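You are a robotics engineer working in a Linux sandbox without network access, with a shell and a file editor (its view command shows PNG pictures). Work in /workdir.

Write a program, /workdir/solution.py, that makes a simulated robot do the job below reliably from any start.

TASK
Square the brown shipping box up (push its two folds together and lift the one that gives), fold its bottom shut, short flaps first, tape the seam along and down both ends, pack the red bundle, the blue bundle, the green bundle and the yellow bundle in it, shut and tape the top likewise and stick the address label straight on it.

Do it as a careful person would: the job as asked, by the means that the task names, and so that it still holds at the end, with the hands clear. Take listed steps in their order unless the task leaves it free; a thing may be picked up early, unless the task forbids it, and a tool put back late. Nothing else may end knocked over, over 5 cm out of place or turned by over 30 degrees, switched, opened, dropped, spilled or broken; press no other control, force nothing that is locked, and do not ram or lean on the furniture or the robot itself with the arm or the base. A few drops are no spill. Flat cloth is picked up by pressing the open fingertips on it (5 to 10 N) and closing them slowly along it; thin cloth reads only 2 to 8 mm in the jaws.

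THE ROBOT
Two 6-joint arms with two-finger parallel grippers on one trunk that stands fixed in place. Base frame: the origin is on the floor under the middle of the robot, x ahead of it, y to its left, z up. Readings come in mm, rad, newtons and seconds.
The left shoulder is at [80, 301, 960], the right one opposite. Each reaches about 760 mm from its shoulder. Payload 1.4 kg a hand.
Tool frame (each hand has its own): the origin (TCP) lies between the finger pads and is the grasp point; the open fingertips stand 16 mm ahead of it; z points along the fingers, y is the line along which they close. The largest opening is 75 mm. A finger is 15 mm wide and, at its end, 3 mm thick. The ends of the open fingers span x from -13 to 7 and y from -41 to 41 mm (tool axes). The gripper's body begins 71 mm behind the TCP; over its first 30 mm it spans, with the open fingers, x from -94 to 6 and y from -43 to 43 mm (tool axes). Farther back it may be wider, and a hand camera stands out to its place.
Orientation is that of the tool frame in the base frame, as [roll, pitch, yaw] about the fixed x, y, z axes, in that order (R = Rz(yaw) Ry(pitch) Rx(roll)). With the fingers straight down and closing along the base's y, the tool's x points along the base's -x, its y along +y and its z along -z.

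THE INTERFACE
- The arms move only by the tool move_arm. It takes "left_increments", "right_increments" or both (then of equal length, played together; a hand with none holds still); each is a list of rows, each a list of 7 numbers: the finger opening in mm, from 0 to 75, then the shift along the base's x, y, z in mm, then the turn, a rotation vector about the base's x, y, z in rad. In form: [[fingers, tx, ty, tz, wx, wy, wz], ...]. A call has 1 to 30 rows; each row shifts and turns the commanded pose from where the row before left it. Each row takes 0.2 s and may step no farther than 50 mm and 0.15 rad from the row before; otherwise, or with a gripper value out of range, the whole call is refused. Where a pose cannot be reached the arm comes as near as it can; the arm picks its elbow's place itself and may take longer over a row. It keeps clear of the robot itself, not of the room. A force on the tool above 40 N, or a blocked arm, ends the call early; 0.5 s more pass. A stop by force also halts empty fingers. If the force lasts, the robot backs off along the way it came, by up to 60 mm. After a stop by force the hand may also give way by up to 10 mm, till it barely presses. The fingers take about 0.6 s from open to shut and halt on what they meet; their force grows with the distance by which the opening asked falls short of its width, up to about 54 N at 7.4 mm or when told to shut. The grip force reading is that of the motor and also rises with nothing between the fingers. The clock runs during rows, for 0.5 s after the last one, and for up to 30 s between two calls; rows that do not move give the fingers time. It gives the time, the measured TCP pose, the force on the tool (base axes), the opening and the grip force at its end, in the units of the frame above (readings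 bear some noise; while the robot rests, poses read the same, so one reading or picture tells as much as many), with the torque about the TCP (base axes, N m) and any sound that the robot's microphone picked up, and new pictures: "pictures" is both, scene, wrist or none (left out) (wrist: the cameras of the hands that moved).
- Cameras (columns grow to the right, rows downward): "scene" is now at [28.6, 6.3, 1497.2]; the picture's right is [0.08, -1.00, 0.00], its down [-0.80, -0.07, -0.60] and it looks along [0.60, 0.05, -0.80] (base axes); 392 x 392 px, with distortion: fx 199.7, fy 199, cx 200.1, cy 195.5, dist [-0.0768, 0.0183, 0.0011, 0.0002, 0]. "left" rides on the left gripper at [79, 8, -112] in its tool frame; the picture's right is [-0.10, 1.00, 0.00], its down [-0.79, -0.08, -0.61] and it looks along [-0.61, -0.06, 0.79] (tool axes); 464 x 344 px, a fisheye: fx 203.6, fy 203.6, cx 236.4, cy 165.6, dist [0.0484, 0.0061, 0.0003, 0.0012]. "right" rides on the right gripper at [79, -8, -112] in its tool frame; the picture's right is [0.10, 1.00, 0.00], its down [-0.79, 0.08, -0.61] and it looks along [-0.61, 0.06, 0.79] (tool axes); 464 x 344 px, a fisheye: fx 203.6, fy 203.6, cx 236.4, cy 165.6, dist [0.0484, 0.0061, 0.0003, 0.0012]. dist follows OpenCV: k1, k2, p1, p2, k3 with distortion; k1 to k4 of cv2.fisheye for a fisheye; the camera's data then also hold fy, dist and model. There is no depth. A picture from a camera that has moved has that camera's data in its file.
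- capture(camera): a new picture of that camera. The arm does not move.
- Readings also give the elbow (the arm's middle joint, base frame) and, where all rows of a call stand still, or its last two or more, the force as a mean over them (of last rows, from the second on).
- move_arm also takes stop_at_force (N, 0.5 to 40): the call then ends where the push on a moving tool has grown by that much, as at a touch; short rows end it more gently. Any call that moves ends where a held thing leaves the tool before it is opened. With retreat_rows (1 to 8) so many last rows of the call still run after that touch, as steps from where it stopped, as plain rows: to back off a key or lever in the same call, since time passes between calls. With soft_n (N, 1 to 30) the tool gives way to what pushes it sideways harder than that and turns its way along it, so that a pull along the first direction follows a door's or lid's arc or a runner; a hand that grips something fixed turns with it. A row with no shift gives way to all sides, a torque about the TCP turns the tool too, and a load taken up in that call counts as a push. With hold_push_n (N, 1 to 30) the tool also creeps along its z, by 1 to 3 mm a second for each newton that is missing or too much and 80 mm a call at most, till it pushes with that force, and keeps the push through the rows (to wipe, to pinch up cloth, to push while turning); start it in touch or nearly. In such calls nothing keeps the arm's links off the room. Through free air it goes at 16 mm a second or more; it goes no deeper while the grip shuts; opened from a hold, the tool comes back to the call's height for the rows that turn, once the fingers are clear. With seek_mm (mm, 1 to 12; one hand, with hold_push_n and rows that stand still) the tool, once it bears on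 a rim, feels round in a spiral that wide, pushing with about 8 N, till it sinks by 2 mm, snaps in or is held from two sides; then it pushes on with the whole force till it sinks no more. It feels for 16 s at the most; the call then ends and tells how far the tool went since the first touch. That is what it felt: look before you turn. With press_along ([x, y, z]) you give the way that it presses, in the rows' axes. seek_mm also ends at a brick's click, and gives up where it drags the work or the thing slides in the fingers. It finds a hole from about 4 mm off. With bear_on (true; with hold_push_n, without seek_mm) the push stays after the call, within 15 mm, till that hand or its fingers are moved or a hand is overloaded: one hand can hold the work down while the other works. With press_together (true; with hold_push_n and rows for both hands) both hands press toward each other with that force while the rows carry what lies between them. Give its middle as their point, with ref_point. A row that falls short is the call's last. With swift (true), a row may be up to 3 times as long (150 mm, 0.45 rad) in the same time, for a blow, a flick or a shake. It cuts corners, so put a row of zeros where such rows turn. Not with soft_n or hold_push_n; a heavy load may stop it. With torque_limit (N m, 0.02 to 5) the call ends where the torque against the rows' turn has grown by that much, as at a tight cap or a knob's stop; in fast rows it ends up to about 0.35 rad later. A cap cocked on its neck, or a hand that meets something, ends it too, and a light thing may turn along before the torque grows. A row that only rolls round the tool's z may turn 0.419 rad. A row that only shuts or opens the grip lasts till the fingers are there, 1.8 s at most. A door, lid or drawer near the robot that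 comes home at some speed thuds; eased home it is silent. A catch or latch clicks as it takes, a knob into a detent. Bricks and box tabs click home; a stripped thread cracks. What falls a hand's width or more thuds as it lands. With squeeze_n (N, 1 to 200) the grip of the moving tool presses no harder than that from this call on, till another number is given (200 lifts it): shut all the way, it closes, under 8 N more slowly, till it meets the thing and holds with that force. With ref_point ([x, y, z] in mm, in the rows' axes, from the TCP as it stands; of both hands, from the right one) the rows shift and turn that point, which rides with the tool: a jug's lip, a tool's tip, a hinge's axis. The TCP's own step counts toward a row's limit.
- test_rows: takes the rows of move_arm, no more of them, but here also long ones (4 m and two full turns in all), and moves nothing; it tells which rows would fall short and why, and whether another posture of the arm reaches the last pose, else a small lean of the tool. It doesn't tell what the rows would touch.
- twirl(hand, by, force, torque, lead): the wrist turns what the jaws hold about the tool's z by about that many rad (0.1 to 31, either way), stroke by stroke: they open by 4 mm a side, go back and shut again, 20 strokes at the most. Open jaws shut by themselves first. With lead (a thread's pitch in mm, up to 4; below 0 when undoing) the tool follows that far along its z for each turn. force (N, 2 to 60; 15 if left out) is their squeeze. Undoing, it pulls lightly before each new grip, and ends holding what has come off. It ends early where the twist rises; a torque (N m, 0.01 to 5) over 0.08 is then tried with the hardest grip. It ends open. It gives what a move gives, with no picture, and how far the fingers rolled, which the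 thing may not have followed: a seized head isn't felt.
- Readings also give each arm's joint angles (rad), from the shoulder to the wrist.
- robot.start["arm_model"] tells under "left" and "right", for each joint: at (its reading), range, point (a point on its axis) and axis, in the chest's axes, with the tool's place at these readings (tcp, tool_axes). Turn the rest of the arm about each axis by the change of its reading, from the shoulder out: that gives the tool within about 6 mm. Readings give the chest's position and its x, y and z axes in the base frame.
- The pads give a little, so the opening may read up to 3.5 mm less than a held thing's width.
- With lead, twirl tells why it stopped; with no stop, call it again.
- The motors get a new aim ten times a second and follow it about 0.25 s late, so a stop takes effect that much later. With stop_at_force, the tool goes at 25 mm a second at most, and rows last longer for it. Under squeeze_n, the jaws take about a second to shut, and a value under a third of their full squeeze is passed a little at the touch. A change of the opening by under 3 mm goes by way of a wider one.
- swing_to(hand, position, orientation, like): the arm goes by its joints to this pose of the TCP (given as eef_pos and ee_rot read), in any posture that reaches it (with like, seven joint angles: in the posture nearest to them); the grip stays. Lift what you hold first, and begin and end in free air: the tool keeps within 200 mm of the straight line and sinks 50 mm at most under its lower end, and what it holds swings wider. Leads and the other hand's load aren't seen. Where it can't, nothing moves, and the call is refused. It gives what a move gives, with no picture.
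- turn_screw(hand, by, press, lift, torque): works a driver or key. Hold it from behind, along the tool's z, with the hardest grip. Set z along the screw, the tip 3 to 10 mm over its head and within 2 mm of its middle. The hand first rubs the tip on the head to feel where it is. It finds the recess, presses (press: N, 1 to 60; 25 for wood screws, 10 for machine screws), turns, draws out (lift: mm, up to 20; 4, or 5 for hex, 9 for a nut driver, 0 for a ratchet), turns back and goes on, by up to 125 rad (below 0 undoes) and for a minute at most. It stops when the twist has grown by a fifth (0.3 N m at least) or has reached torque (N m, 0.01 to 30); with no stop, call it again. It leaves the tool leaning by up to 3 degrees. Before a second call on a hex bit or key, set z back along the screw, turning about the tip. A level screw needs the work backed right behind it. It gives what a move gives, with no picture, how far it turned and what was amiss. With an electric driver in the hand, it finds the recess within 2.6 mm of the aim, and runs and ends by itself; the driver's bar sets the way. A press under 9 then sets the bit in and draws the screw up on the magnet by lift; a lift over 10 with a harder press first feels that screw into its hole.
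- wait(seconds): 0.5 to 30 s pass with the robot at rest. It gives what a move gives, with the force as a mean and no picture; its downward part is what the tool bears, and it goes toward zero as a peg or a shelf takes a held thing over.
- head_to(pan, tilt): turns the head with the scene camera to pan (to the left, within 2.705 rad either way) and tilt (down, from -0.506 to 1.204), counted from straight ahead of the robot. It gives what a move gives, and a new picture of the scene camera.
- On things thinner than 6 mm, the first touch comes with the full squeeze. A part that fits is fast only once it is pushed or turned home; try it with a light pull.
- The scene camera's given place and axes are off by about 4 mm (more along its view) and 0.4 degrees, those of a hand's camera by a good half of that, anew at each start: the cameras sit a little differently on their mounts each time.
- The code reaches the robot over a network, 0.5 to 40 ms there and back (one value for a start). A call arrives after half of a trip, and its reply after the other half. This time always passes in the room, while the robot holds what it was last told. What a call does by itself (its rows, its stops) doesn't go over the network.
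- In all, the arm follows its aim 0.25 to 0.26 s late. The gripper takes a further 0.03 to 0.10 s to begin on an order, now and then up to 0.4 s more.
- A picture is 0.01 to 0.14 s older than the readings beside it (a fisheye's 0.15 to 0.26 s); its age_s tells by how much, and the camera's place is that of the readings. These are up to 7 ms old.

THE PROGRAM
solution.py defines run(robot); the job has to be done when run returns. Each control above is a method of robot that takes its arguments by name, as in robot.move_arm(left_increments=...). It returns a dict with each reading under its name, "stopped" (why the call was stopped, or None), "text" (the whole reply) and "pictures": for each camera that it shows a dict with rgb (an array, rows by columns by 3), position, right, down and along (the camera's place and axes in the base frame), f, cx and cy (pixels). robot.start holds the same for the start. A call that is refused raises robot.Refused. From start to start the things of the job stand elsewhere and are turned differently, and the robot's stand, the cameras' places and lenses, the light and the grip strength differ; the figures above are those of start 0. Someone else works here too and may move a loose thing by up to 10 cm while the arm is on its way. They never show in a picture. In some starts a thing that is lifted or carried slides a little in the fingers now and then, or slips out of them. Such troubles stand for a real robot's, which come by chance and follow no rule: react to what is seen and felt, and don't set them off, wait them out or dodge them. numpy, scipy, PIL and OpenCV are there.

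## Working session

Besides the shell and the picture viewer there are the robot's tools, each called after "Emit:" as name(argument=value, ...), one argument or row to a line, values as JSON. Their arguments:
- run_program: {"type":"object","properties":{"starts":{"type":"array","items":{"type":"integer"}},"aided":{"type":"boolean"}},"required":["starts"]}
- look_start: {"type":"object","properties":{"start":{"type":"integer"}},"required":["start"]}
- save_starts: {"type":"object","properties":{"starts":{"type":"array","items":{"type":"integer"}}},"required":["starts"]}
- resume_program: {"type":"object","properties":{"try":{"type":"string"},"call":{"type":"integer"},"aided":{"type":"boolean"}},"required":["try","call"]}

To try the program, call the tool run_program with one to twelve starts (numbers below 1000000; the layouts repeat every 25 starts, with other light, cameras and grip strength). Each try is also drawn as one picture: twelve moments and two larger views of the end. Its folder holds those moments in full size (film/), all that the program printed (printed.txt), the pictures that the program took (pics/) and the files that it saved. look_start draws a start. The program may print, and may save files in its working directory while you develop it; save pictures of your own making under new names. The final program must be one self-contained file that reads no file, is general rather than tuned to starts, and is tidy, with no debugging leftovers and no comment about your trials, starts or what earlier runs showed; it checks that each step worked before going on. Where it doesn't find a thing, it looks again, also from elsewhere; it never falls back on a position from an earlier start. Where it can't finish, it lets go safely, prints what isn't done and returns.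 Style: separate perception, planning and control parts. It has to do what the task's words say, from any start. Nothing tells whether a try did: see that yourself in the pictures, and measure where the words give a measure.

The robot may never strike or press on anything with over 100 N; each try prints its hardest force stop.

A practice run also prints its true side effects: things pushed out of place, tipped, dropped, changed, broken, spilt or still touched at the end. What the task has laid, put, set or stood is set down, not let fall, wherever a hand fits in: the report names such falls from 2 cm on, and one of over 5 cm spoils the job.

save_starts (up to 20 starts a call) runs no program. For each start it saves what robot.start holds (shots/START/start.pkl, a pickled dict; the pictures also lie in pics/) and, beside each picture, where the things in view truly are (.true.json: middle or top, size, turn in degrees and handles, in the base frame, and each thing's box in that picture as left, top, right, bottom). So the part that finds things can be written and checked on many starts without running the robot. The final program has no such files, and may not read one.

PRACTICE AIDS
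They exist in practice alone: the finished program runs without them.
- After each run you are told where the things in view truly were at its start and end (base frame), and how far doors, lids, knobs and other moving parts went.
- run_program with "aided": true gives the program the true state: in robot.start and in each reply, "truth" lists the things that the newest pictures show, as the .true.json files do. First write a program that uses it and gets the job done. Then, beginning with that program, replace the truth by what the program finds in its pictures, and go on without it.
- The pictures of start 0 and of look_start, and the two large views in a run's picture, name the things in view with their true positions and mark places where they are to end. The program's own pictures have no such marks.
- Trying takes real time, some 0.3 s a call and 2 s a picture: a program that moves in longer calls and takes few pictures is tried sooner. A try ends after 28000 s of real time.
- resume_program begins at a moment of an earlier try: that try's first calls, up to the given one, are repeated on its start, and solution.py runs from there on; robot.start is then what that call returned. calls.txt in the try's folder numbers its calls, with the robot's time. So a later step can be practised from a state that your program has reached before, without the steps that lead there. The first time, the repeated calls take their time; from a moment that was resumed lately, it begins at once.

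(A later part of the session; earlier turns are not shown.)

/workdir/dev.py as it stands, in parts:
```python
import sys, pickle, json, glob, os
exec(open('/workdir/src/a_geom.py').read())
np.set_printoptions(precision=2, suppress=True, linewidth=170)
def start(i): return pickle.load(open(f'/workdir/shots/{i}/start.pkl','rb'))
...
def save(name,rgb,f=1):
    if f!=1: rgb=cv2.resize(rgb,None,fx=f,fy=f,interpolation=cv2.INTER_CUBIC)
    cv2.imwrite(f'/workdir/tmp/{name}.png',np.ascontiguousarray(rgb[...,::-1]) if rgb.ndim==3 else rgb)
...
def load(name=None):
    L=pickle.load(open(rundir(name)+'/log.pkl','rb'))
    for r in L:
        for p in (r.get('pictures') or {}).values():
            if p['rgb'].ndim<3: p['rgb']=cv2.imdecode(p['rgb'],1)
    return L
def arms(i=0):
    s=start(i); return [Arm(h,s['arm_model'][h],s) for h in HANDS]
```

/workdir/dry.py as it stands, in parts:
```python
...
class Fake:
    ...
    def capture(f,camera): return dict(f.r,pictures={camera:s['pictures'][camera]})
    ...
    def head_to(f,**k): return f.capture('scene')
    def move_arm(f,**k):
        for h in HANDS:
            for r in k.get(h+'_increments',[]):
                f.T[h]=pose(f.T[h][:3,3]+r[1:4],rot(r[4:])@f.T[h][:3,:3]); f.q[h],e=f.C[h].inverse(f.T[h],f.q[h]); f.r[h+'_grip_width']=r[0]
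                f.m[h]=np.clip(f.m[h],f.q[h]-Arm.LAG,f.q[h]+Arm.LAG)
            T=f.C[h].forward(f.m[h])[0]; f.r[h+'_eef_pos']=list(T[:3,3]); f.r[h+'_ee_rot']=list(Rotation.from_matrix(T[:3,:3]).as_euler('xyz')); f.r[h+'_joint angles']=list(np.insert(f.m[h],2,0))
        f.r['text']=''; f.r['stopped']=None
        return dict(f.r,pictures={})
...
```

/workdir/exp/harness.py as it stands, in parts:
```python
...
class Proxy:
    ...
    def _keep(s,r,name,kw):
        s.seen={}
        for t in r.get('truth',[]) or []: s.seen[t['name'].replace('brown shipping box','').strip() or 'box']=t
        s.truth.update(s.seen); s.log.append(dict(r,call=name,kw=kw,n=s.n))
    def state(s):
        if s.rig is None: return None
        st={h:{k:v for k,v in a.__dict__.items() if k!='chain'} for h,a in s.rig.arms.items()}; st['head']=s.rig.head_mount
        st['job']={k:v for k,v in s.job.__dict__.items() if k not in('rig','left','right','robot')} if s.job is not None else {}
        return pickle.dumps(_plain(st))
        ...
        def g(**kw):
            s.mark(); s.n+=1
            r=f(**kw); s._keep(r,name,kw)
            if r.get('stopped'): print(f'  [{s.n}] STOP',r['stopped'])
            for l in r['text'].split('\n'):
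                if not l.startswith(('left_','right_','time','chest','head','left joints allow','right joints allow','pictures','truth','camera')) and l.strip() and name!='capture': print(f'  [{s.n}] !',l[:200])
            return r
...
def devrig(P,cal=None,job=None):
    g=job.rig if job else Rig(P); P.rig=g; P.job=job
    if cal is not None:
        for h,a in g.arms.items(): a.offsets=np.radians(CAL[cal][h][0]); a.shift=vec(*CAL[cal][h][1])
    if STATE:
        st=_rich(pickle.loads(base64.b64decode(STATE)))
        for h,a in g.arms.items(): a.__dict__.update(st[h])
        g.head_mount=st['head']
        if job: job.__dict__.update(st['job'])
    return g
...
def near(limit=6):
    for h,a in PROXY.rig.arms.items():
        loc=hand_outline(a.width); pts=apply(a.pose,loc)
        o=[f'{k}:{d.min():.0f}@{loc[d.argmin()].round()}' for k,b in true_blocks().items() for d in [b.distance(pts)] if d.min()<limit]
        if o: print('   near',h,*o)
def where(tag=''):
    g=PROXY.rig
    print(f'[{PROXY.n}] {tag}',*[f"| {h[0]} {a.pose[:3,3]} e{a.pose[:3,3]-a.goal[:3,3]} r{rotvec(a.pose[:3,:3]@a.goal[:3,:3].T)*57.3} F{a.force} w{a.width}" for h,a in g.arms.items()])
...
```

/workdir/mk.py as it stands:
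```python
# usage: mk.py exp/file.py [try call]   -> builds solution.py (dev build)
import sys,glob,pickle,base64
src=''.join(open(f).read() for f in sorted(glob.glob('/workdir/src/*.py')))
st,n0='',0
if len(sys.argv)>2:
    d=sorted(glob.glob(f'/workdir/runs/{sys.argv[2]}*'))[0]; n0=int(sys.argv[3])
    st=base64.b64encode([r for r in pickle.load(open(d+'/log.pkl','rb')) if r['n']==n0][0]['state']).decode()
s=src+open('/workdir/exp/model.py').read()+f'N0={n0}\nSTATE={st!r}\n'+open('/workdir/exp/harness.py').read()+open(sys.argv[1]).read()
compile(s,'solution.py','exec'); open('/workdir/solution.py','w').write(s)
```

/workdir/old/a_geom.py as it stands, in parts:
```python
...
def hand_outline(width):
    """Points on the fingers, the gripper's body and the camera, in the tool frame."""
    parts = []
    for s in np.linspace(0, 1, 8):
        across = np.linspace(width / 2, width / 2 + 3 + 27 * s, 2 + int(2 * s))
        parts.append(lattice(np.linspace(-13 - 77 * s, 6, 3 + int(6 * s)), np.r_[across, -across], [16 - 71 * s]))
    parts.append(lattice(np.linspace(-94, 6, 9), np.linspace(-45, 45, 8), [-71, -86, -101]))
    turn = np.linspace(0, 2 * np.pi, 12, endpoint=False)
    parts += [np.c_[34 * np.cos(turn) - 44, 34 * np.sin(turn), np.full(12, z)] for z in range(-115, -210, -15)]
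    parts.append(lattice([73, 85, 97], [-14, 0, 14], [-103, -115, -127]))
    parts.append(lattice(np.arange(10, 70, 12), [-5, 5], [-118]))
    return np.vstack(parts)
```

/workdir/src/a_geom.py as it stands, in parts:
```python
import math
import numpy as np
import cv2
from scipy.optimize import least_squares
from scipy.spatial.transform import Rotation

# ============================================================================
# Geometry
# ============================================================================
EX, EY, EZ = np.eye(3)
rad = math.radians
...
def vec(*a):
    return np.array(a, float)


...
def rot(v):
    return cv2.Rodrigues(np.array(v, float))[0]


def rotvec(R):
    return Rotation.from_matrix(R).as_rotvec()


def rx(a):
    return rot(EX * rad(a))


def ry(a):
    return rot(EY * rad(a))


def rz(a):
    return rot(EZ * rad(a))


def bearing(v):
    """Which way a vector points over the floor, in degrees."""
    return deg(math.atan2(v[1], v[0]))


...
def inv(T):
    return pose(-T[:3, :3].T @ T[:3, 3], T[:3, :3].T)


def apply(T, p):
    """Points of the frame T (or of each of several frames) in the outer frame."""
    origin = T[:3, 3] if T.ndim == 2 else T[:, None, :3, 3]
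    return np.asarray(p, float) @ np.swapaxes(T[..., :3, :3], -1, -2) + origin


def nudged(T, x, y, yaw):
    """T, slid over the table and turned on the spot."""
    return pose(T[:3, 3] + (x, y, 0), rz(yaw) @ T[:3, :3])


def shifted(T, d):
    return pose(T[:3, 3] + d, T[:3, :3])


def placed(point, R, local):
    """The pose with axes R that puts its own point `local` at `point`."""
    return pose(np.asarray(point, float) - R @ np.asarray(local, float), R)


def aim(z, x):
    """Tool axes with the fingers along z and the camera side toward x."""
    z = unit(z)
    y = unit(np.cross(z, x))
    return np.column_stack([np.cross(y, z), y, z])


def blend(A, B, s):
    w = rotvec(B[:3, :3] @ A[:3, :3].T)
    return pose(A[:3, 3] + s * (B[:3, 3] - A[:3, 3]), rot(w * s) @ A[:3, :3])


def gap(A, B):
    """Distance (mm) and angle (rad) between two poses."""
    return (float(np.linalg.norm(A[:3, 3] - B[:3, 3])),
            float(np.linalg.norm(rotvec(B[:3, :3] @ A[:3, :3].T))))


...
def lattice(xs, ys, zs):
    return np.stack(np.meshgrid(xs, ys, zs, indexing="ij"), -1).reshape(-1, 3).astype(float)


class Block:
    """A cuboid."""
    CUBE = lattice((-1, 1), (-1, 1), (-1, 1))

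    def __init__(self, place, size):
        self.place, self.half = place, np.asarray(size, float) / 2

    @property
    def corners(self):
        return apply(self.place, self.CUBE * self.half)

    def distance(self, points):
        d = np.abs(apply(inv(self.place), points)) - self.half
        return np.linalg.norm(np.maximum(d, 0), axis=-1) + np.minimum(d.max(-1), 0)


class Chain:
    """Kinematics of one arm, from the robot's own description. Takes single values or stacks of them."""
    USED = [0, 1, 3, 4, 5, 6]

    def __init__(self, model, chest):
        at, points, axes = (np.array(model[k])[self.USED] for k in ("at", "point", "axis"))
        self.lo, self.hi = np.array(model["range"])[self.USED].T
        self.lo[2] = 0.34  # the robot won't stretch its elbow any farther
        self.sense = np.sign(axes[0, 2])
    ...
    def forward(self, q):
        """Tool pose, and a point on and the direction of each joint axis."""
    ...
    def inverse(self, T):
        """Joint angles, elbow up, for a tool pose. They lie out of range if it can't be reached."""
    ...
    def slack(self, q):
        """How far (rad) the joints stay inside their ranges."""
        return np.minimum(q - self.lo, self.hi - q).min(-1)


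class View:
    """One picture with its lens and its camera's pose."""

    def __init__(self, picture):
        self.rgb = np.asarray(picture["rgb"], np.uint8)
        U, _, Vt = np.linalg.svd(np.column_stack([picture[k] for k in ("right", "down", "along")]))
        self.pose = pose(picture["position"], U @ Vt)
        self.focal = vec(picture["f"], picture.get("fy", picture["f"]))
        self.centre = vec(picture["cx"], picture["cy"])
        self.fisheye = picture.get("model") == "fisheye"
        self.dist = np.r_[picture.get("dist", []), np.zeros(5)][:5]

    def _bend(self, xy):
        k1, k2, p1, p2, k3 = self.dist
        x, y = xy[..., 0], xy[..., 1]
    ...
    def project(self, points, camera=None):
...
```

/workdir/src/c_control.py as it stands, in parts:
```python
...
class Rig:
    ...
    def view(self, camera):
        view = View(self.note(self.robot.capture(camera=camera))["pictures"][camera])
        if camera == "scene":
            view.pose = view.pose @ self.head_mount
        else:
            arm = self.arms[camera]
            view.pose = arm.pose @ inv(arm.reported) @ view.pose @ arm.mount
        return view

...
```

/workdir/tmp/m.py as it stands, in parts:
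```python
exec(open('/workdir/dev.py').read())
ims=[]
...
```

View /workdir/tmp/a.png

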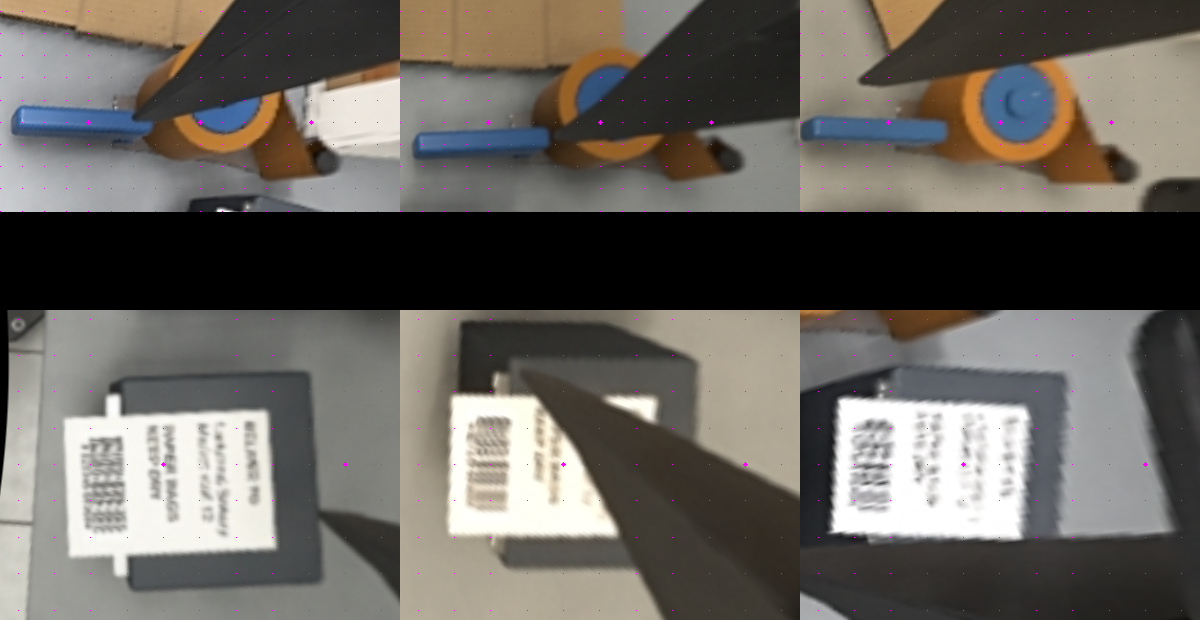

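```bash
cd /workdir; git init -q 2>/dev/null; rm src/c_control.py; python3 - <<'E'
s=open('/workdir/src/a_geom.py').read()
a=s.index('class Block:'); b=s.index('class Chain:')
s=s[:a]+s[b:]
s=s.replace('''import math
import numpy as np
import cv2
from scipy.optimize import least_squares
from scipy.spatial.transform import Rotation
''','''"""Square up a shipping box, shut and tape its bottom, pack four bundles, shut and tape its top, label it."""
import math
from functools import lru_cache
from itertools import product

import cv2
import numpy as np
from scipy.optimize import least_squares
from scipy.spatial.distance import cdist
from scipy.spatial.transform import Rotation
''')
s=s.replace('''def gap(A, B):''','''def between(A, B, count):
    return [blend(A, B, s) for s in np.linspace(0, 1, count)]


def gap(A, B):''')
open('/workdir/src/a_geom.py','w').write(s)
E
cat > src/b_things.py <<'E'
# ============================================================================
# Shapes of the things (mm)
# ============================================================================
TABLE = 740.0
BUNDLES = ("red", "blue", "green", "yellow")
DOWN = aim(-EZ, -EX)                # tool axes with the fingers straight down
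TIP = vec(0, 0, 16)                 # between the fingertips, in the tool frame
NAIL = vec(6, 0, 16)                # the fingertips' edge on the camera side
ROLLER = vec(235, -30, 0)           # in the tape gun's frame: origin in the handle, x toward the head


class Block:
    """A cuboid part of a thing."""
    UNIT = lattice((-1, 1), (-1, 1), (-1, 1))

    def __init__(self, place, size, colour=None):
        self.place = pose(place) if len(place) == 3 else place
        self.half, self.colour = np.asarray(size, float) / 2, colour

    def at(self, frame):
        return type(self)(frame @ self.place, 2 * self.half, self.colour)

    def corners(self):
        return apply(self.place, self.UNIT * self.half)

    def filling(self, spacing=18):
        points = apply(self.place, lattice(*(np.linspace(-h, h, 2 + int(2 * h / spacing)) for h in self.half)))
        return np.vstack([self.corners(), points[self.distance(points) < 0.1]])

    def excess(self, local):
        return np.abs(local) - self.half

    def distance(self, points):
        d = self.excess(apply(inv(self.place), points))
        return np.sqrt((np.maximum(d, 0) ** 2).sum(-1)) + np.minimum(d.max(-1), 0)


class Drum(Block):
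    """A round part, with its axis along z."""
    UNIT = np.array([(math.cos(a), math.sin(a), z) for a in np.arange(20) * np.pi / 10 for z in (-1, 1)])

    def excess(self, local):
        return np.stack([np.hypot(local[..., 0], local[..., 1]), np.abs(local[..., 2])], -1) - self.half[1:]


def bundle_parts(colour):
    return [Block((0, 0, 0), (135, 45, 34)),
            Block((-9, 0, 17), (117, 43, 0), "white"), Drum((45, 0, 17), (44, 44, 0), "white"),
            Block((0, 0, 0), (38, 45, 34), colour), Block((-57, 0, 17), (7, 40, 0), colour)]


LABEL = Block((0, 0, 0), (114, 76, 0), "white")
LEAFLET = Block(pose(R=ry(29)) @ pose((0, 0, 151.5)), (0, 420, 303))
PARTS = {
    "table": [Block((360, 0, -25), (720, 1300, 50))],
    "leaflet": [LEAFLET],
    "feeder": [Block((27, 0, -38), (118, 120, 74), "dark")],
    "label": [LABEL],
    "gun": [Block((135, -20, -27), (230, 25, 4)), Block((225, -15, 0), (25, 40, 54)), Drum(ROLLER, (24, 24, 54)),
            Drum((129, 27, 0), (110, 110, 48), "orange"), Drum((129, 27, 25), (76, 76, 2), "blue"),
            Block((0, 0, 0), (122, 22, 32), "blue")],
    **{colour: bundle_parts(colour) for colour in BUNDLES},
}
BODY = [Block((40, 0, 760), (250, 870, 200)), Drum((-45, 0, 1200), (70, 70, 700))]


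class Carton:
    """The box. Its frame lies amid the walls: x along the seam, z toward the end that is worked on."""
    LENGTH, WIDTH, HEIGHT, FLAP, CARD = 248.0, 178.0, 102.0, 86.0, 4.0
    OPEN, AJAR, SHUT = (0, 0, 0, 0), (88, 88, 53, 53), (90, 90, 90, 90)   # flaps at +x, -x, +y, -y
    HINGES = [pose(R=rz(turn)) @ pose((out, 0, up))
              for turn, out, up in ((0, 122, 47), (180, 122, 47), (90, 87, 51), (-90, 87, 51))]
    LYING = ry(-90) @ rz(-90)       # on a long wall, with the z end toward the robot
    FLAT = 2.0                      # the angle between the walls at a fold, before squaring

    def __init__(self, foot, stance=np.eye(3), shear=90.0, upper=OPEN, lower=OPEN):
        self.foot, self.stance, self.shear, self.upper, self.lower = foot, stance, shear, upper, lower
        panels = [p.at(pose(R=stance)) for p in self.panels()]
        height = -min(p.corners()[:, 2].min() for p in panels)
        self.parts = [p.at(pose(EZ * height)) for p in panels]
        self.frame = foot @ pose(EZ * height, stance)
        self.yaw = bearing(foot[:3, 0])

    def changed(self, **changes):
        fields = {k: getattr(self, k) for k in ("foot", "stance", "shear", "upper", "lower")}
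        return Carton(**{**fields, **changes})

    def panels(self):
        lean = rz(self.shear - 90)
        for k, hinge in enumerate(self.HINGES):
            out = hinge[:3, 0]
            inside = pose(120 * out, lean @ hinge[:3, :3]) if k < 2 else pose(lean @ out * 85, hinge[:3, :3])
            wall, span = inside @ pose(EX * self.CARD / 2), (174 if k < 2 else 244)
            yield Block(wall, (self.CARD, span, 2 * hinge[2, 3]), "brown")
            for end, angle in ((np.eye(3), self.upper[k]), (rx(180), self.lower[k])):
                flap = wall @ pose(R=end) @ pose(EZ * hinge[2, 3], ry(-angle)) @ pose(EZ * self.FLAP / 2)
                yield Block(flap, (self.CARD, span - 8, self.FLAP), "brown")

    def flap(self, k, angle):
        """The frame of upper flap k when folded in by angle: z from its hinge to its rim, x outward."""
        return self.frame @ self.HINGES[k] @ pose(R=ry(-angle))

    @property
    def lid(self):
        """The middle of the shut upper face."""
        return self.frame @ pose(EZ * (self.HEIGHT + self.CARD) / 2)


class Scene:
    """Where the things were last seen or put."""

    def __init__(self):
        self.places = {"table": pose((180, 0, TABLE))}
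        self.box = None

    def blocks(self, *without):
        found = [p.at(T) for name, T in self.places.items() if name not in without for p in PARTS[name]]
        if self.box is not None and "box" not in without:
            found += [p.at(self.box.foot) for p in self.box.parts]
        return found


@lru_cache(64)
def hand_outline(width):
    """Points on the fingers, the gripper's body and the camera, in the tool frame."""
    parts = []
    for s in np.linspace(0, 1, 8):
        across = vec(width / 2, width / 2 + 3 + 27 * s)
        parts.append(lattice(np.linspace(-13 - 77 * s, 6, 2 + int(6 * s)), np.r_[across, -across], [16 - 71 * s]))
    parts.append(lattice(np.linspace(-94, 6, 7), np.linspace(-45, 45, 6), [-71, -101]))
    turn = np.linspace(0, 2 * np.pi, 10, endpoint=False)
    parts += [np.c_[34 * np.cos(turn) - 44, 34 * np.sin(turn), np.full(10, z)] for z in (-118, -135)]
    parts.append(lattice([73, 97], [-14, 0, 14], [-103, -127]))
    parts.append(lattice(np.arange(10, 70, 12), [-5, 5], [-118]))
    return np.vstack(parts)


LIMB_RADII = np.r_[np.full(6, 45.0), np.full(6, 38.0), 42, 42, 36]


def limb_outline(points, axes, sense):
    """Middles of balls that fill the upper arm (the first six), the forearm and the wrist."""
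    s = np.linspace(0, 1, 6, endpoint=False)[:, None]
    shoulder, elbow, knuckle, wrist = (points[..., k:k + 1, :] for k in (1, 2, 3, 4))
    motor = wrist - 45 * sense * axes[..., 4:5, :]
    return np.concatenate([shoulder + s * (elbow - shoulder), elbow + s * (knuckle - elbow), knuckle, wrist, motor], -2)


E
cat > src/d_planning.py <<'E'
# ============================================================================
# Planning: reach, clearance and routes
# ============================================================================
class Trouble(Exception):
    """A step can't be done or didn't work."""


ROOMY = 25.0                        # more clearance than this is of no further use, mm
MM_PER_RAD = 160.0                  # makes a joint's slack comparable to a clearance


def clearance(points, radii, blocks):
    """The least distance between balls (last axis) and blocks."""
    least = np.full(points.shape[:-2], 3 * ROOMY)
    low, high = points.reshape(-1, 3).min(0) - 100, points.reshape(-1, 3).max(0) + 100
    for block in blocks:
        corners = block.corners()
        if (corners.max(0) > low).all() and (corners.min(0) < high).all():
            least = np.minimum(least, (block.distance(points) - radii).min(-1))
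    return least


def arm_clearance(arm, track, blocks, width=None, held=None):
    """How far the arm stays from the blocks, the robot's body and itself, at each posture of the track."""
    points, radii = arm.outline(track, width, held)
    hand = points[:, len(LIMB_RADII):]
    upper_arm = np.array([cdist(h, p[:6]).min() for h, p in zip(hand, points)]) - LIMB_RADII[0]
    return np.minimum(upper_arm, clearance(points[:, 3:], radii[3:], blocks + BODY))


def arms_apart(arm, track, other, other_track):
    (a, ra), (b, rb) = arm.outline(track), other.outline(other_track)
    b = np.broadcast_to(b, (len(a),) + b.shape[1:])
    return np.array([(cdist(p, q) - ra[:, None] - rb).min() for p, q in zip(a, b)]) - 10


class Sweep:
    """Tool poses that an arm has to reach without touching the blocks."""

    def __init__(self, arm, poses, width, blocks=(), held=(), allow=0.0):
        self.arm, self.width, self.blocks, self.held, self.allow = arm, width, list(blocks), held, allow
        self.track = arm.solve(np.array(poses))

    def reach(self):
        return MM_PER_RAD * self.arm.chain.slack(self.track).min()

    def room(self):
        return self.allow + arm_clearance(self.arm, self.track, self.blocks, self.width, self.held).min()


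def choose(options, what, least=3.0):
    """Of options (plan, cost, sweeps), the plan with the most reach and room to spare for its cost."""
    ranked = [(min(ROOMY, *(s.reach() for s in sweeps)), cost, plan, sweeps) for plan, cost, sweeps in options]
    best, merit = None, -np.inf
    for spare, cost, plan, sweeps in sorted(ranked, key=lambda r: r[1] - r[0]):
        for sweep in sweeps:
            if spare >= least and spare - cost > merit:
                spare = min(spare, sweep.room())
        if spare >= least and spare - cost > merit:
            best, merit = plan, spare - cost
    if best is None:
        raise Trouble(f"there is no room or reach to {what}")
    return best


def joint_track(arm, postures):
    """Straight through postures in joint space, in steps that fit a row."""
    track = [postures[0]]
    for a, b in zip(postures, postures[1:]):
        way = arm.pose_at(np.linspace(a, b, 9))
        far, turn = 8 * np.max([gap(A, B) for A, B in zip(way, way[1:])], axis=0)
        track += list(np.linspace(a, b, 1 + max(1, math.ceil(max(far / 44, turn / 0.13))))[1:])
    return np.array(track)


def detours(arm, start, end):
    """Lists of via postures, the shortest first."""
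    A, B = arm.pose_at(start), arm.pose_at(end)
    yield []
    for back, up in ((40, 0), (0, 50), (50, 50), (90, 20), (30, 110), (80, 130), (30, 200)):
        a, b = (arm.nearest(shifted(T, EZ * up - back * T[:3, 2])) for T in (A, B))
        yield from ([a], [b], [a, b])
    random = np.random.default_rng(0)
    for spread in np.linspace(0.15, 0.9, 250):
        a, b = (arm.nearest(shifted(T, (EZ * random.random() - T[:3, 2] * random.random()) * 90)) for T in (A, B))
        s = random.uniform(0.2, 0.8)
        middle = (1 - s) * a + s * b + spread * (random.normal(size=6) * 0.7 + (0, -0.5, -0.2, 0, 0, 0))
        yield [a, np.clip(middle, arm.chain.lo + 0.1, arm.chain.hi - 0.1), b]


def easing(arm, track, room):
    """By how much a track beats the clearance that it should gain on leaving its ends."""
    way = np.r_[0, np.cumsum(np.linalg.norm(np.diff(arm.pose_at(track)[:, :3, 3], axis=0), axis=1))]
    wanted = np.minimum(ROOMY, np.minimum(min(room[0], 15) + 0.12 * way, min(room[-1], 15) + 0.12 * (way[-1] - way)))
    return (room - wanted).min() + 3


def route(arm, start, end, blocks, other=None, other_posture=None):
    """A joint track that keeps clear of the blocks and the other arm, or None."""
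    for vias in detours(arm, start, end):
        track = joint_track(arm, [start, *vias, end])
        for probe in (track, resampled(track, 3 * len(track))):
            if easing(arm, probe, arm_clearance(arm, probe, blocks)) < 0:
                break
        else:
            if other is None or easing(arm, track, arms_apart(arm, track, other, other_posture[None])) >= 0:
                return track
    return None


def resampled(track, count):
    s = np.linspace(0, len(track) - 1, count)
    return np.column_stack([np.interp(s, np.arange(len(track)), joint) for joint in track.T])


def routes(arms, ends, blocks):
    """Stages ({arm: track}) that take the arms to their end postures: together if they can, else in turn."""
    if len(ends) == 2:
        tracks = {arm: route(arm, arm.aimed, end, blocks) for arm, end in ends.items()}
        if all(t is not None for t in tracks.values()):
            count = max(len(t) for t in tracks.values())
            (a, ta), (b, tb) = ((arm, resampled(t, count)) for arm, t in tracks.items())
            apart = arms_apart(a, ta, b, tb)
            if apart.min() >= min(ROOMY, apart[0] - 3, apart[-1] - 3):
                return [{a: ta, b: tb}]
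    for first, second in (arms, arms[::-1]):
        stages = []
        for arm, other, posture in ((first, second, second.aimed), (second, first, ends.get(first, first.aimed))):
            if arm in ends:
                stages.append({arm: route(arm, arm.aimed, ends[arm], blocks, other, posture)})
                if stages[-1][arm] is None:
                    break
        else:
            return stages
    raise Trouble("there is no free way for the " + " and the ".join(a.name for a in ends) + " arm")


E
cat > src/f_control.py <<'E'
# ============================================================================
# Control
# ============================================================================
HANDS = ("left", "right")
OPEN, SHUT = 75.0, 0.0
EASE = np.zeros(3)                  # no push


class Arm:
    """One arm: its calibrated kinematics, its readings and what it was last told."""
    FLEX = np.radians([0, 0.055, 0.02, 0.45, 0, 0])      # unsensed bending, rad per N m
    PLAY = np.radians([0, 0, 0, 0, 0.3, 0.45])           # play that a load takes up
    LAG = vec(5, 7, 10, 10, 11, 10) / 1000               # how far friction lets a joint trail,
    LOAD_LAG = vec(1.5, 1.5, 1.5, 6, 6, 6) / 1000        # and by how much more for each N m
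    DROOP = vec(0, 2, 5, 0, 0, 0) / 1000
    STIFFNESS = vec(80, 80, 80, 10, 10, 10)              # N m per rad

    def __init__(self, name, model, reply):
        self.name = name
        self.side = 1 if name == "left" else -1
        self.chain = Chain(model, np.array(reply["chest position"]))
        self.offsets, self.shift, self.mount = np.zeros(6), np.zeros(3), np.eye(4)
        self.held, self.load = [], None     # parts in the tool frame; their middle and weight
        self.push = self.pushing = EASE     # force to exert, in base axes, and how far it has been built up
        self.push_point = TIP
        self.trim = np.zeros(6)
        self.read(reply)
        self.grip = min(self.width, OPEN)
        self.rebase()

    def read(self, reply):
        n = self.name
        self.q = np.array(reply[n + "_joint angles"])[Chain.USED]
        self.reported = pose(reply[n + "_eef_pos"], Rotation.from_euler("xyz", reply[n + "_ee_rot"]).as_matrix())
        self.force = np.array(reply.get(n + "_mean force", reply[n + "_ft_force"]))
        self.width = reply[n + "_grip_width"]

    def rebase(self):
        """Take the arm's aim to be where it now stands."""
        self.aimed, self.trend = self.q.copy(), np.zeros(6)
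        self.told = self.chain.forward(self.q + self.yielding(self.q))[0]

    def torques(self, q, own=True):
        T, points, axes = self.chain.forward(q)
        weights = [((T @ (*self.load[0], 1))[..., :3], self.load[1], 6)] if self.load else []
        if own:
            weights += [((T @ (-40, 0, -110, 1))[..., :3], 8.8, 6), (points[..., 4, :], 3.9, 4),
                        (points[..., 3, :], 5.9, 3), (points[..., 2, :], 12.8, 2)]
        torque = np.zeros(np.shape(q))
        for place, newtons, joints in weights:
            lever = (place[..., None, :] - points) / 1000
            torque += newtons * (lever[..., 0] * axes[..., 1] - lever[..., 1] * axes[..., 0]) * (np.arange(6) < joints)
        return torque

    def sag(self, q):
        torque = self.torques(q)
        return self.FLEX * torque + self.PLAY * np.tanh(torque / 0.1)

    def yielding(self, q):
        """How far beyond q the motors have to aim in order to rest at q."""
        T, points, axes = self.chain.forward(q)
        pushing = np.cross(axes, apply(T, self.push_point) - points) @ self.pushing / 1000
        bearing_up = pushing - self.torques(q, own=False)
        friction = (self.LAG + self.LOAD_LAG * np.abs(pushing - self.torques(q))) * self.trend
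        return self.trim - self.DROOP + friction + bearing_up / self.STIFFNESS

    def pose_at(self, q):
        return pose(self.shift) @ self.chain.forward(q + self.offsets + self.sag(q))[0]

    @property
    def pose(self):
        return self.pose_at(self.q)

    @property
    def goal(self):
        return self.pose_at(self.aimed)

    def solve(self, T):
        """Joint readings that put the true tool at T; out of range if there are none."""
        q = self.chain.inverse(pose(-self.shift) @ T) - self.offsets
        return q - self.sag(q)

    def nearest(self, T):
        return np.clip(self.solve(T), self.chain.lo + 0.03, self.chain.hi - 0.03)

    def outline(self, track, width=None, held=None):
        """Middles and radii of balls that outline the arm, the hand and what it holds, for each posture."""
        T, points, axes = self.chain.forward(track + self.offsets + self.sag(track))
        local = np.vstack([hand_outline(round(self.width if width is None else width)),
                           *(p.filling() for p in (self.held if held is None else held))])
        middles = np.concatenate([limb_outline(points, axes, self.chain.sense), apply(T, local)], -2)
        return middles + self.shift, np.r_[LIMB_RADII, np.zeros(len(local))]

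    def row(self, q, push=None):
        """The next row of a move, so that the joints come to rest at q."""
        if push is not None:
            self.push = push
        self.trend = np.clip(self.trend + (q - self.aimed) / 0.006, -1, 1)
        self.trim = self.trim * math.exp(-np.abs(q - self.aimed).max() / 0.5)
        self.aimed = q
        change = self.push - self.pushing
        self.pushing = self.pushing + change * min(1, 3.0 / max(np.linalg.norm(change), 0.1))
        ahead = np.clip(q + self.yielding(q), self.chain.lo, self.chain.hi)
        T, before = self.chain.forward(ahead)[0], self.told
        far, turn = gap(before, T)
        self.told = T = blend(before, T, min(1, 49 / max(far, 1), 0.147 / max(turn, 0.01)))
        return [float(v) for v in (self.grip, *(T[:3, 3] - before[:3, 3]), *rotvec(T[:3, :3] @ before[:3, :3].T))]


class Rig:
    """Both arms and the cameras, in true (calibrated) coordinates."""

    def __init__(self, robot, scene):
        self.robot, self.scene = robot, scene
        self.arms = {h: Arm(h, robot.start["arm_model"][h], robot.start) for h in HANDS}
        self.left, self.right = self.arms["left"], self.arms["right"]
        self.head_mount = np.eye(4)
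        self.reply, self.heard = robot.start, ""

    def note(self, reply):
        self.heard += str(reply.get("heard") or "")
        if "left_eef_pos" in reply:
            self.reply = reply
            for arm in self.arms.values():
                arm.read(reply)
        return reply

    def view(self, camera):
        view = View(self.note(self.robot.capture(camera=camera))["pictures"][camera])
        view.camera = camera
        if camera == "scene":
            view.pose = view.pose @ self.head_mount
        else:
            arm = self.arms[camera]
            view.q, view.on_hand = arm.q, inv(arm.reported) @ view.pose
            view.pose = arm.pose @ view.on_hand @ arm.mount
        for arm in self.arms.values():
            view.hide(*arm.outline(arm.q, held=()))
        return view

    def play(self, tracks, rest=0, **options):
        """Run tracks ({arm: [(joints, push), ...]}) together."""
        count = max(len(t) for t in tracks.values()) + rest
        for first in range(0, count, 30):
            steps = range(first, min(first + 30, count))
            rows = {a.name + "_increments": [a.row(*t[min(i, len(t) - 1)]) for i in steps] for a, t in tracks.items()}
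            reply = self.note(self.robot.move_arm(**rows, **options))
            for arm in tracks:
                if reply["stopped"] or arm.name + " hand out of reach" in reply["text"]:
                    arm.rebase()
            if reply["stopped"]:
                raise Trouble(f"the robot stopped a move ({reply['stopped']})")

    def move(self, paths, step=30.0, **options):
        """Straight lines through {arm: stop or stops}, by step mm a row. A stop is a pose or (pose, push)."""
        stops = {a: [(a.goal, a.push)] for a in paths}
        for arm, path in paths.items():
            for stop in path if isinstance(path, list) else [path]:
                stops[arm].append(stop if isinstance(stop, tuple) else (stop, stops[arm][-1][1]))
        tracks = {a: [] for a in paths}
        for k in range(1, max(len(p) for p in stops.values())):
            legs = {a: (*p[min(k - 1, len(p) - 1)], *p[min(k, len(p) - 1)]) for a, p in stops.items()}
            far, turn, harder = np.max([(*gap(A, B), np.linalg.norm(b - a)) for A, a, B, b in legs.values()], axis=0)
            count = max(1, math.ceil(max(far / step, turn / min(0.12, step / 200), harder / 3)))
            for arm, (A, push_a, B, push_b) in legs.items():
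                for s in np.arange(1, count + 1) / count:
                    q = arm.solve(blend(A, B, s))
                    if arm.chain.slack(q) < -0.1:
                        raise Trouble(f"the {arm.name} arm can't reach {B[:3, 3].round()}")
                    tracks[arm].append((np.clip(q, arm.chain.lo, arm.chain.hi), (1 - s) * push_a + s * push_b))
        self.play(tracks, **options)

    def travel(self, goals, without=()):
        """Go to tool poses ({arm: pose}) by a way that touches nothing."""
        ends = {arm: arm.solve(T) for arm, T in goals.items()}
        for arm, q in ends.items():
            if arm.chain.slack(q) < -0.05:
                raise Trouble(f"the {arm.name} arm can't reach {goals[arm][:3, 3].round()}")
        for stage in routes((self.left, self.right), ends, self.scene.blocks(*without)):
            self.play({arm: list(zip(track[1:])) for arm, track in stage.items()})

    def jaws(self, widths, rows=3, **options):
        for arm, width in widths.items():
            arm.grip = float(width)
        self.play({a: [(a.aimed,)] * rows for a in widths}, **options)

    def press(self, pushes, rest=1):
        """Change the pushes ({arm: force}) on the spot."""
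        self.move({arm: (arm.goal, push) for arm, push in pushes.items()}, rest=rest)

    def wait(self, seconds):
        self.note(self.robot.wait(seconds=seconds))

    def settle(self, *arms, within=2.0, rounds=2):
        """In free air: take out what the arms still lie off their goals."""
        for _ in range(rounds):
            off = [a for a in arms if max(np.multiply(gap(a.pose, a.goal), (1, 120))) > within]
            if not off:
                return
            for arm in off:
                arm.trim = arm.trim + 0.8 * (arm.aimed - arm.q)
            self.play({a: [(a.aimed,)] for a in off})


E
python3 - <<'E'
s=open('/workdir/src/a_geom.py').read()
a=s.index('class View:'); view=s[a:].rstrip()+'\n'; open('/workdir/src/a_geom.py','w').write(s[:a])
view=view.replace('''np.zeros(5)][:5]
''','''np.zeros(5)][:5]
        self.clear = np.zeros(self.rgb.shape[:2], np.uint8)     # where the robot doesn't hide the room
        cv2.circle(self.clear, tuple(self.centre.astype(int)), 228 if self.fisheye else 1000, 1, -1)
''')
view+='''
    def hide(self, middles, radii, margin=9.0):
        """Blank out what balls in space cover."""
        local = apply(inv(self.pose), middles)
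        far = np.linalg.norm(local, axis=1)
        seen = (far > radii + 50) & (local[:, 2] > 0.3 * far)
        sizes = (radii + margin) * self.focal[0] / (far if self.fisheye else np.maximum(local[:, 2], 1) * 0.85)
        for pixel, size in zip(self.project(middles[seen]).round().astype(int), sizes[seen]):
            cv2.circle(self.clear, tuple(pixel), int(size), 0, -1)


'''
open('/workdir/src/c0_view.py','w').write('''# ============================================================================
# Perception: pictures and colours
# ============================================================================
'''+view)
E
cat > tmp/design.py <<'E'
exec(open('/workdir/dev.py').read())
s=start(0); rng=np.random.default_rng(1)
L,R=arms(0); v=View(s['pictures']['left']); on=inv(L.reported)@v.pose; v.pose=L.pose@on; v.hide(*L.outline(L.q)); save('a',np.where(v.clear[...,None],v.rgb,v.rgb//2+(100,0,0)).astype(np.uint8))
def edges(b,c):
    B=nudged(pose((450,40,740)),*b); C=nudged(pose((720,0,740)),*c)
    S=[((136,-205,14),(136,30,14)),((132,205,5),(-132,205,5)),((-136,200,1),(-136,-30,1)),((55,35,14),(130,35,14)),((-55,35,14),(-130,35,14)),((51,-200,14),(51,30,14)),((-51,-200,14),(-51,30,14))]
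    S=[apply(B,np.array(x)) for x in S]; k=apply(C@LEAFLET.place,np.array([(0,210,-151),(0,-210,-151),(0,-210,151),(0,210,151)])); S=np.array(S+[k[[i,(i+1)%4]] for i in range(4)])
    t=np.linspace(.05,.95,5)[None,:,None]; P=(S[:,:1]*(1-t)+S[:,1:]*t).reshape(-1,3); D=np.repeat(S[:,1]-S[:,0],5,0); return P,D/np.linalg.norm(D,axis=1,keepdims=True)
prior=np.r_[np.radians([.4,.4,.6,2.5,1,3]),[10]*3,[2.5]*3,np.radians([.25]*3),[1,1,.2]*2]
def tool(q,p): return pose(p[6:9])@L.chain.forward(q+p[:6])[0]
def cam(q,p): return tool(q,p)@on@pose(p[9:12],rot(p[12:15]))
E=np.diag(prior)*.01; ED=[edges(e[15:18],e[18:])[0] for e in E]; P,D=edges([0]*3,[0]*3)
def look(p,roll,t=vec(540,30,760)):
    R0=aim(t-p,-EZ)@rz(roll)@ry(18); return placed(p,R0,on[:3,3])
C=[]
for x,y,z,roll in product((150,250,350,450,550),(-50,100,250,400),(900,1000,1100,1200),(-90,-45,0,45,90)):
    T=look(vec(x,y,z),roll); q=L.solve(T)
    if min(L.chain.slack(L.solve(look(vec(x,y,z),roll,vec(540+a,30+b,760)))) for a in(-80,80) for b in(-100,100))<.02: continue
    if arm_clearance(L,q[None],[Block((600,0,730),(900,1500,200)),LEAFLET.at(pose((600,0,740)))])[0]<30: continue
    u=v.project(P,cam(q,0*prior)); t=v.project(P+D,cam(q,0*prior))-u; n=np.c_[-t[:,1],t[:,0]]; n/=np.linalg.norm(n,axis=1,keepdims=True)
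    ok=cv2.remap(v.clear,*u[None].astype(np.float32).transpose(2,0,1),cv2.INTER_NEAREST)[0]
    J=np.array([((v.project(Q,cam(q,e))-u)*n).sum(1)*ok*100 for e,Q in zip(E,ED)]).T
    N=J[:,9:15]*np.r_[[1/2.5]*3,[.2/.25]*3]; W=np.linalg.inv(N@N.T+np.eye(len(J))*.4**2)
    C.append(((x,y,z,roll),q,J.T@W@J,ok[:15].mean(),ok[35:].mean()))
print(len(C))
work=[pose((450,200,750),rx(-40)@DOWN),pose((450,400,760),ry(-20)@DOWN),pose((470,30,800),rz(-25)@ry(-20)@DOWN),pose((440,120,950),rz(-90)@ry(-50)@DOWN)]
G=[np.array([(tool(q,e)-tool(q,0*e))[:3,3]*100 for e in E]).T for q in L.solve(np.array(work))]
def cost(H): S=np.linalg.inv(H); return np.sqrt(np.mean([np.trace(g@S@g.T) for g in G]))
C=[c for c in C if c[3]>.6 and c[4]>.3]; print(len(C))
H=np.eye(21)
for k in range(9):
    c=min(C,key=lambda c:cost(H+c[2])); H=H+c[2]; C=[d for d in C if d is not c]; print(c[0],c[1],round(c[3],1),c[4],round(cost(H),2))
print(np.sqrt(np.diag(np.linalg.inv(H))))
E
python3 tmp/design.py
```

```text
69
47
(450, 250, 1000, 45) [ 0.41  0.18  1.96  0.42  1.36 -1.41] 0.7 0.55 5.26
(250, 250, 1000, -90) [-0.23  0.04  2.37  0.24  0.63  0.77] 0.7 0.75 3.51
(250, -50, 1000, 0) [0.91 0.54 1.26 1.08 2.11 1.11] 0.8 0.4 2.57
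(450, 400, 900, 0) [-0.17  0.51  1.63  0.89  0.66 -1.45] 1.0 0.65 2.31
(250, 250, 1000, 90) [ 0.99 -0.38  2.86 -0.24  2.17 -1.35] 0.8 0.6 2.11
(250, 100, 1000, -90) [ 0.31 -0.18  2.67 -0.27  1.31  1.62] 0.8 0.75 2.02
(150, -50, 1000, 0) [1.17 0.35 1.51 1.11 2.27 1.31] 0.9 0.5 1.94
(350, 250, 1100, -90) [-0.1   0.42  1.43  1.14  0.81  0.55] 0.8 0.7 1.88
(150, 250, 1000, -90) [-0.45 -0.43  2.74  0.35  0.52  0.7 ] 0.8 0.8 1.82
[0.39 0.46 0.45 0.12 0.09 0.09 0.15 0.16 0.15 0.28 0.29 0.39 0.31 0.65 0.8  0.72 0.78 0.63 0.73 0.78 0.68]
```

View /workdir/tmp/a.png

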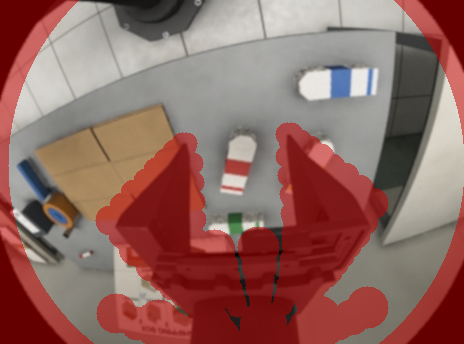

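```bash
cd /workdir; python3 - <<'E'
s=open('/workdir/exp/harness.py').read()
s=s.replace("g=job.rig if job else Rig(P);","g=job.rig if job else Rig(P,Scene());")
s=s.replace("if k not in('rig','left','right','robot')}","if k not in('rig','left','right','robot','scene','eyes','plan','arms')}").replace("st['head']=s.rig.head_mount","st['head']=s.rig.head_mount; st['scene']=s.rig.scene.__dict__\n        if s.job is not None: st['eyes']={k:v for k,v in s.job.eyes.__dict__.items() if k not in('rig','scene')}")
s=s.replace("g.head_mount=st['head']","g.head_mount=st['head']; g.scene.__dict__.update(st.get('scene',{}))").replace("if job: job.__dict__.update(st['job'])","if job: job.__dict__.update(st['job']); job.eyes.__dict__.update(st.get('eyes',{}))")
s=s.replace("s.log.append(dict(r,call=name,kw=kw,n=s.n))","s.log.append(dict(r,call=name,kw=kw,n=s.n,real=_time.time()))").replace("hand_outline(a.width)","hand_outline(round(a.width))")
open('/workdir/exp/harness.py','w').write(s)
s=open('/workdir/dry.py').read()
s=s.replace("f.q[h],e=f.C[h].inverse(f.T[h],f.q[h])","f.q[h]=f.C[h].inverse(f.T[h])")
open('/workdir/dry.py','w').write(s)
s=open('/workdir/src/c0_view.py').read()
s=s.replace("int(size), 0, -1)\n","int(size), 0, -1)\n        self.clear = cv2.morphologyEx(self.clear, cv2.MORPH_OPEN, np.ones((7, 7)))\n")
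open('/workdir/src/c0_view.py','w').write(s)
E
cat > exp/c1.py <<'E'
def main(P):
    g=devrig(P); L,R=g.left,g.right; A=(L,R)
    g.scene.places={'table':pose((200,0,825)),'leaflet':pose((620,50,740))}
    g.travel({a:pose((200,560*a.side,1000),rz(50*a.side)@DOWN) for a in A})
    g.note(P.head_to(pan=0,tilt=.99)); P.log[-1]['tag']='scene'
    t=vec(*P.truth['left wall']['centre'])+(90,-115,10)
    S=dict(A=(450,250,1000,45),B=(250,250,1000,-90),C=(250,-50,1000,0),D=(450,400,920,0),E=(250,250,1000,90),F=(250,100,1000,-90))
    def look(a,x,y,z,roll,t): p=vec(x,y*a.side,z); return placed(p,aim(t-p,-EZ)@rz(roll*a.side)@ry(18),(79,0,-112))
    for l,r in zip('DAEFCB','FCBDAE'):
        try: g.travel({L:look(L,*S[l],t),R:look(R,*S[r],t)})
        except Trouble as e: print(l,r,e); continue
        g.play({a:[(a.aimed,)] for a in A},pictures='wrist'); P.log[-1]['tag']='cal'; where()
    g.travel({L:pose((360,400,930),rz(18)@ry(-50)@DOWN),R:pose((290,-380,940),rz(-15)@ry(-45)@DOWN)}); g.play({a:[(a.aimed,)] for a in A},pictures='both'); P.log[-1]['tag']='things'
E
python3 mk.py exp/c1.py && time python3 dry.py 0 && cat tmp/dry/out.txt
```

```text
dry ok END call 16 real 0 cpu 1
[4]  | l [494.  270.6 907.2] e[-2.  -0.5 -6.5] r[ 0.1  0.8 -0. ] F[-0.4 -0.7  0.2] w75.0 | r [ 364.5 -116.   928.1] e[-0.4 -0.7  1.1] r[ 0.3 -0.4  0.3] F[ 0.4 -0.4 -0.4] w75.0
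[6]  | l [482.7 130.3 945.5] e[-0.9 -0.2  3.4] r[ 0.  -0.8  0.2] F[-0.4 -0.7  0.2] w75.0 | r [379.3  25.1 957.4] e[ 0.7  0.8 -2.9] r[-0.3  0.3 -0.2] F[ 0.4 -0.4 -0.4] w75.0
[8]  | l [315.2 147.6 937.1] e[-1.1 -0.1 -0.2] r[-0.2 -0.4  0.4] F[-0.4 -0.7  0.2] w75.0 | r [ 366.3 -222.3  935.2] e[-0.8 -0.8  0.5] r[-0.2 -0.4  0.4] F[ 0.4 -0.4 -0.4] w75.0
[10]  | l [369.5 101.4 931.4] e[ 2.6 -1.4  2.9] r[-0.5 -0.8 -0.4] F[-0.4 -0.7  0.2] w75.0 | r [ 501.7 -274.5  906.5] e[ 1.5 -1.6 -3.2] r[-0.4  0.  -0.3] F[ 0.4 -0.4 -0.4] w75.0
[12]  | l [380.6 -40.5 956.4] e[ 0.2 -1.7 -3. ] r[0.1 0.4 0. ] F[-0.4 -0.7  0.2] w75.0 | r [ 489.8 -136.8  938.8] e[-0.3 -0.7  3.6] r[ 0.1 -1.1 -0.1] F[ 0.4 -0.4 -0.4] w75.0
[14]  | l [364.5 211.7 938.1] e[-1.2 -0.2  0.8] r[-0.1 -0.5 -0.4] F[-0.4 -0.7  0.2] w75.0 | r [ 322.  -154.6  934.4] e[-0.6 -0.8 -0.2] r[ 0.4 -0.7 -0.2] F[ 0.4 -0.4 -0.4] w75.0
END call 16 real 0 cpu 1
real	0m0.730s
user	0m0.815s
sys	0m0.072s
```

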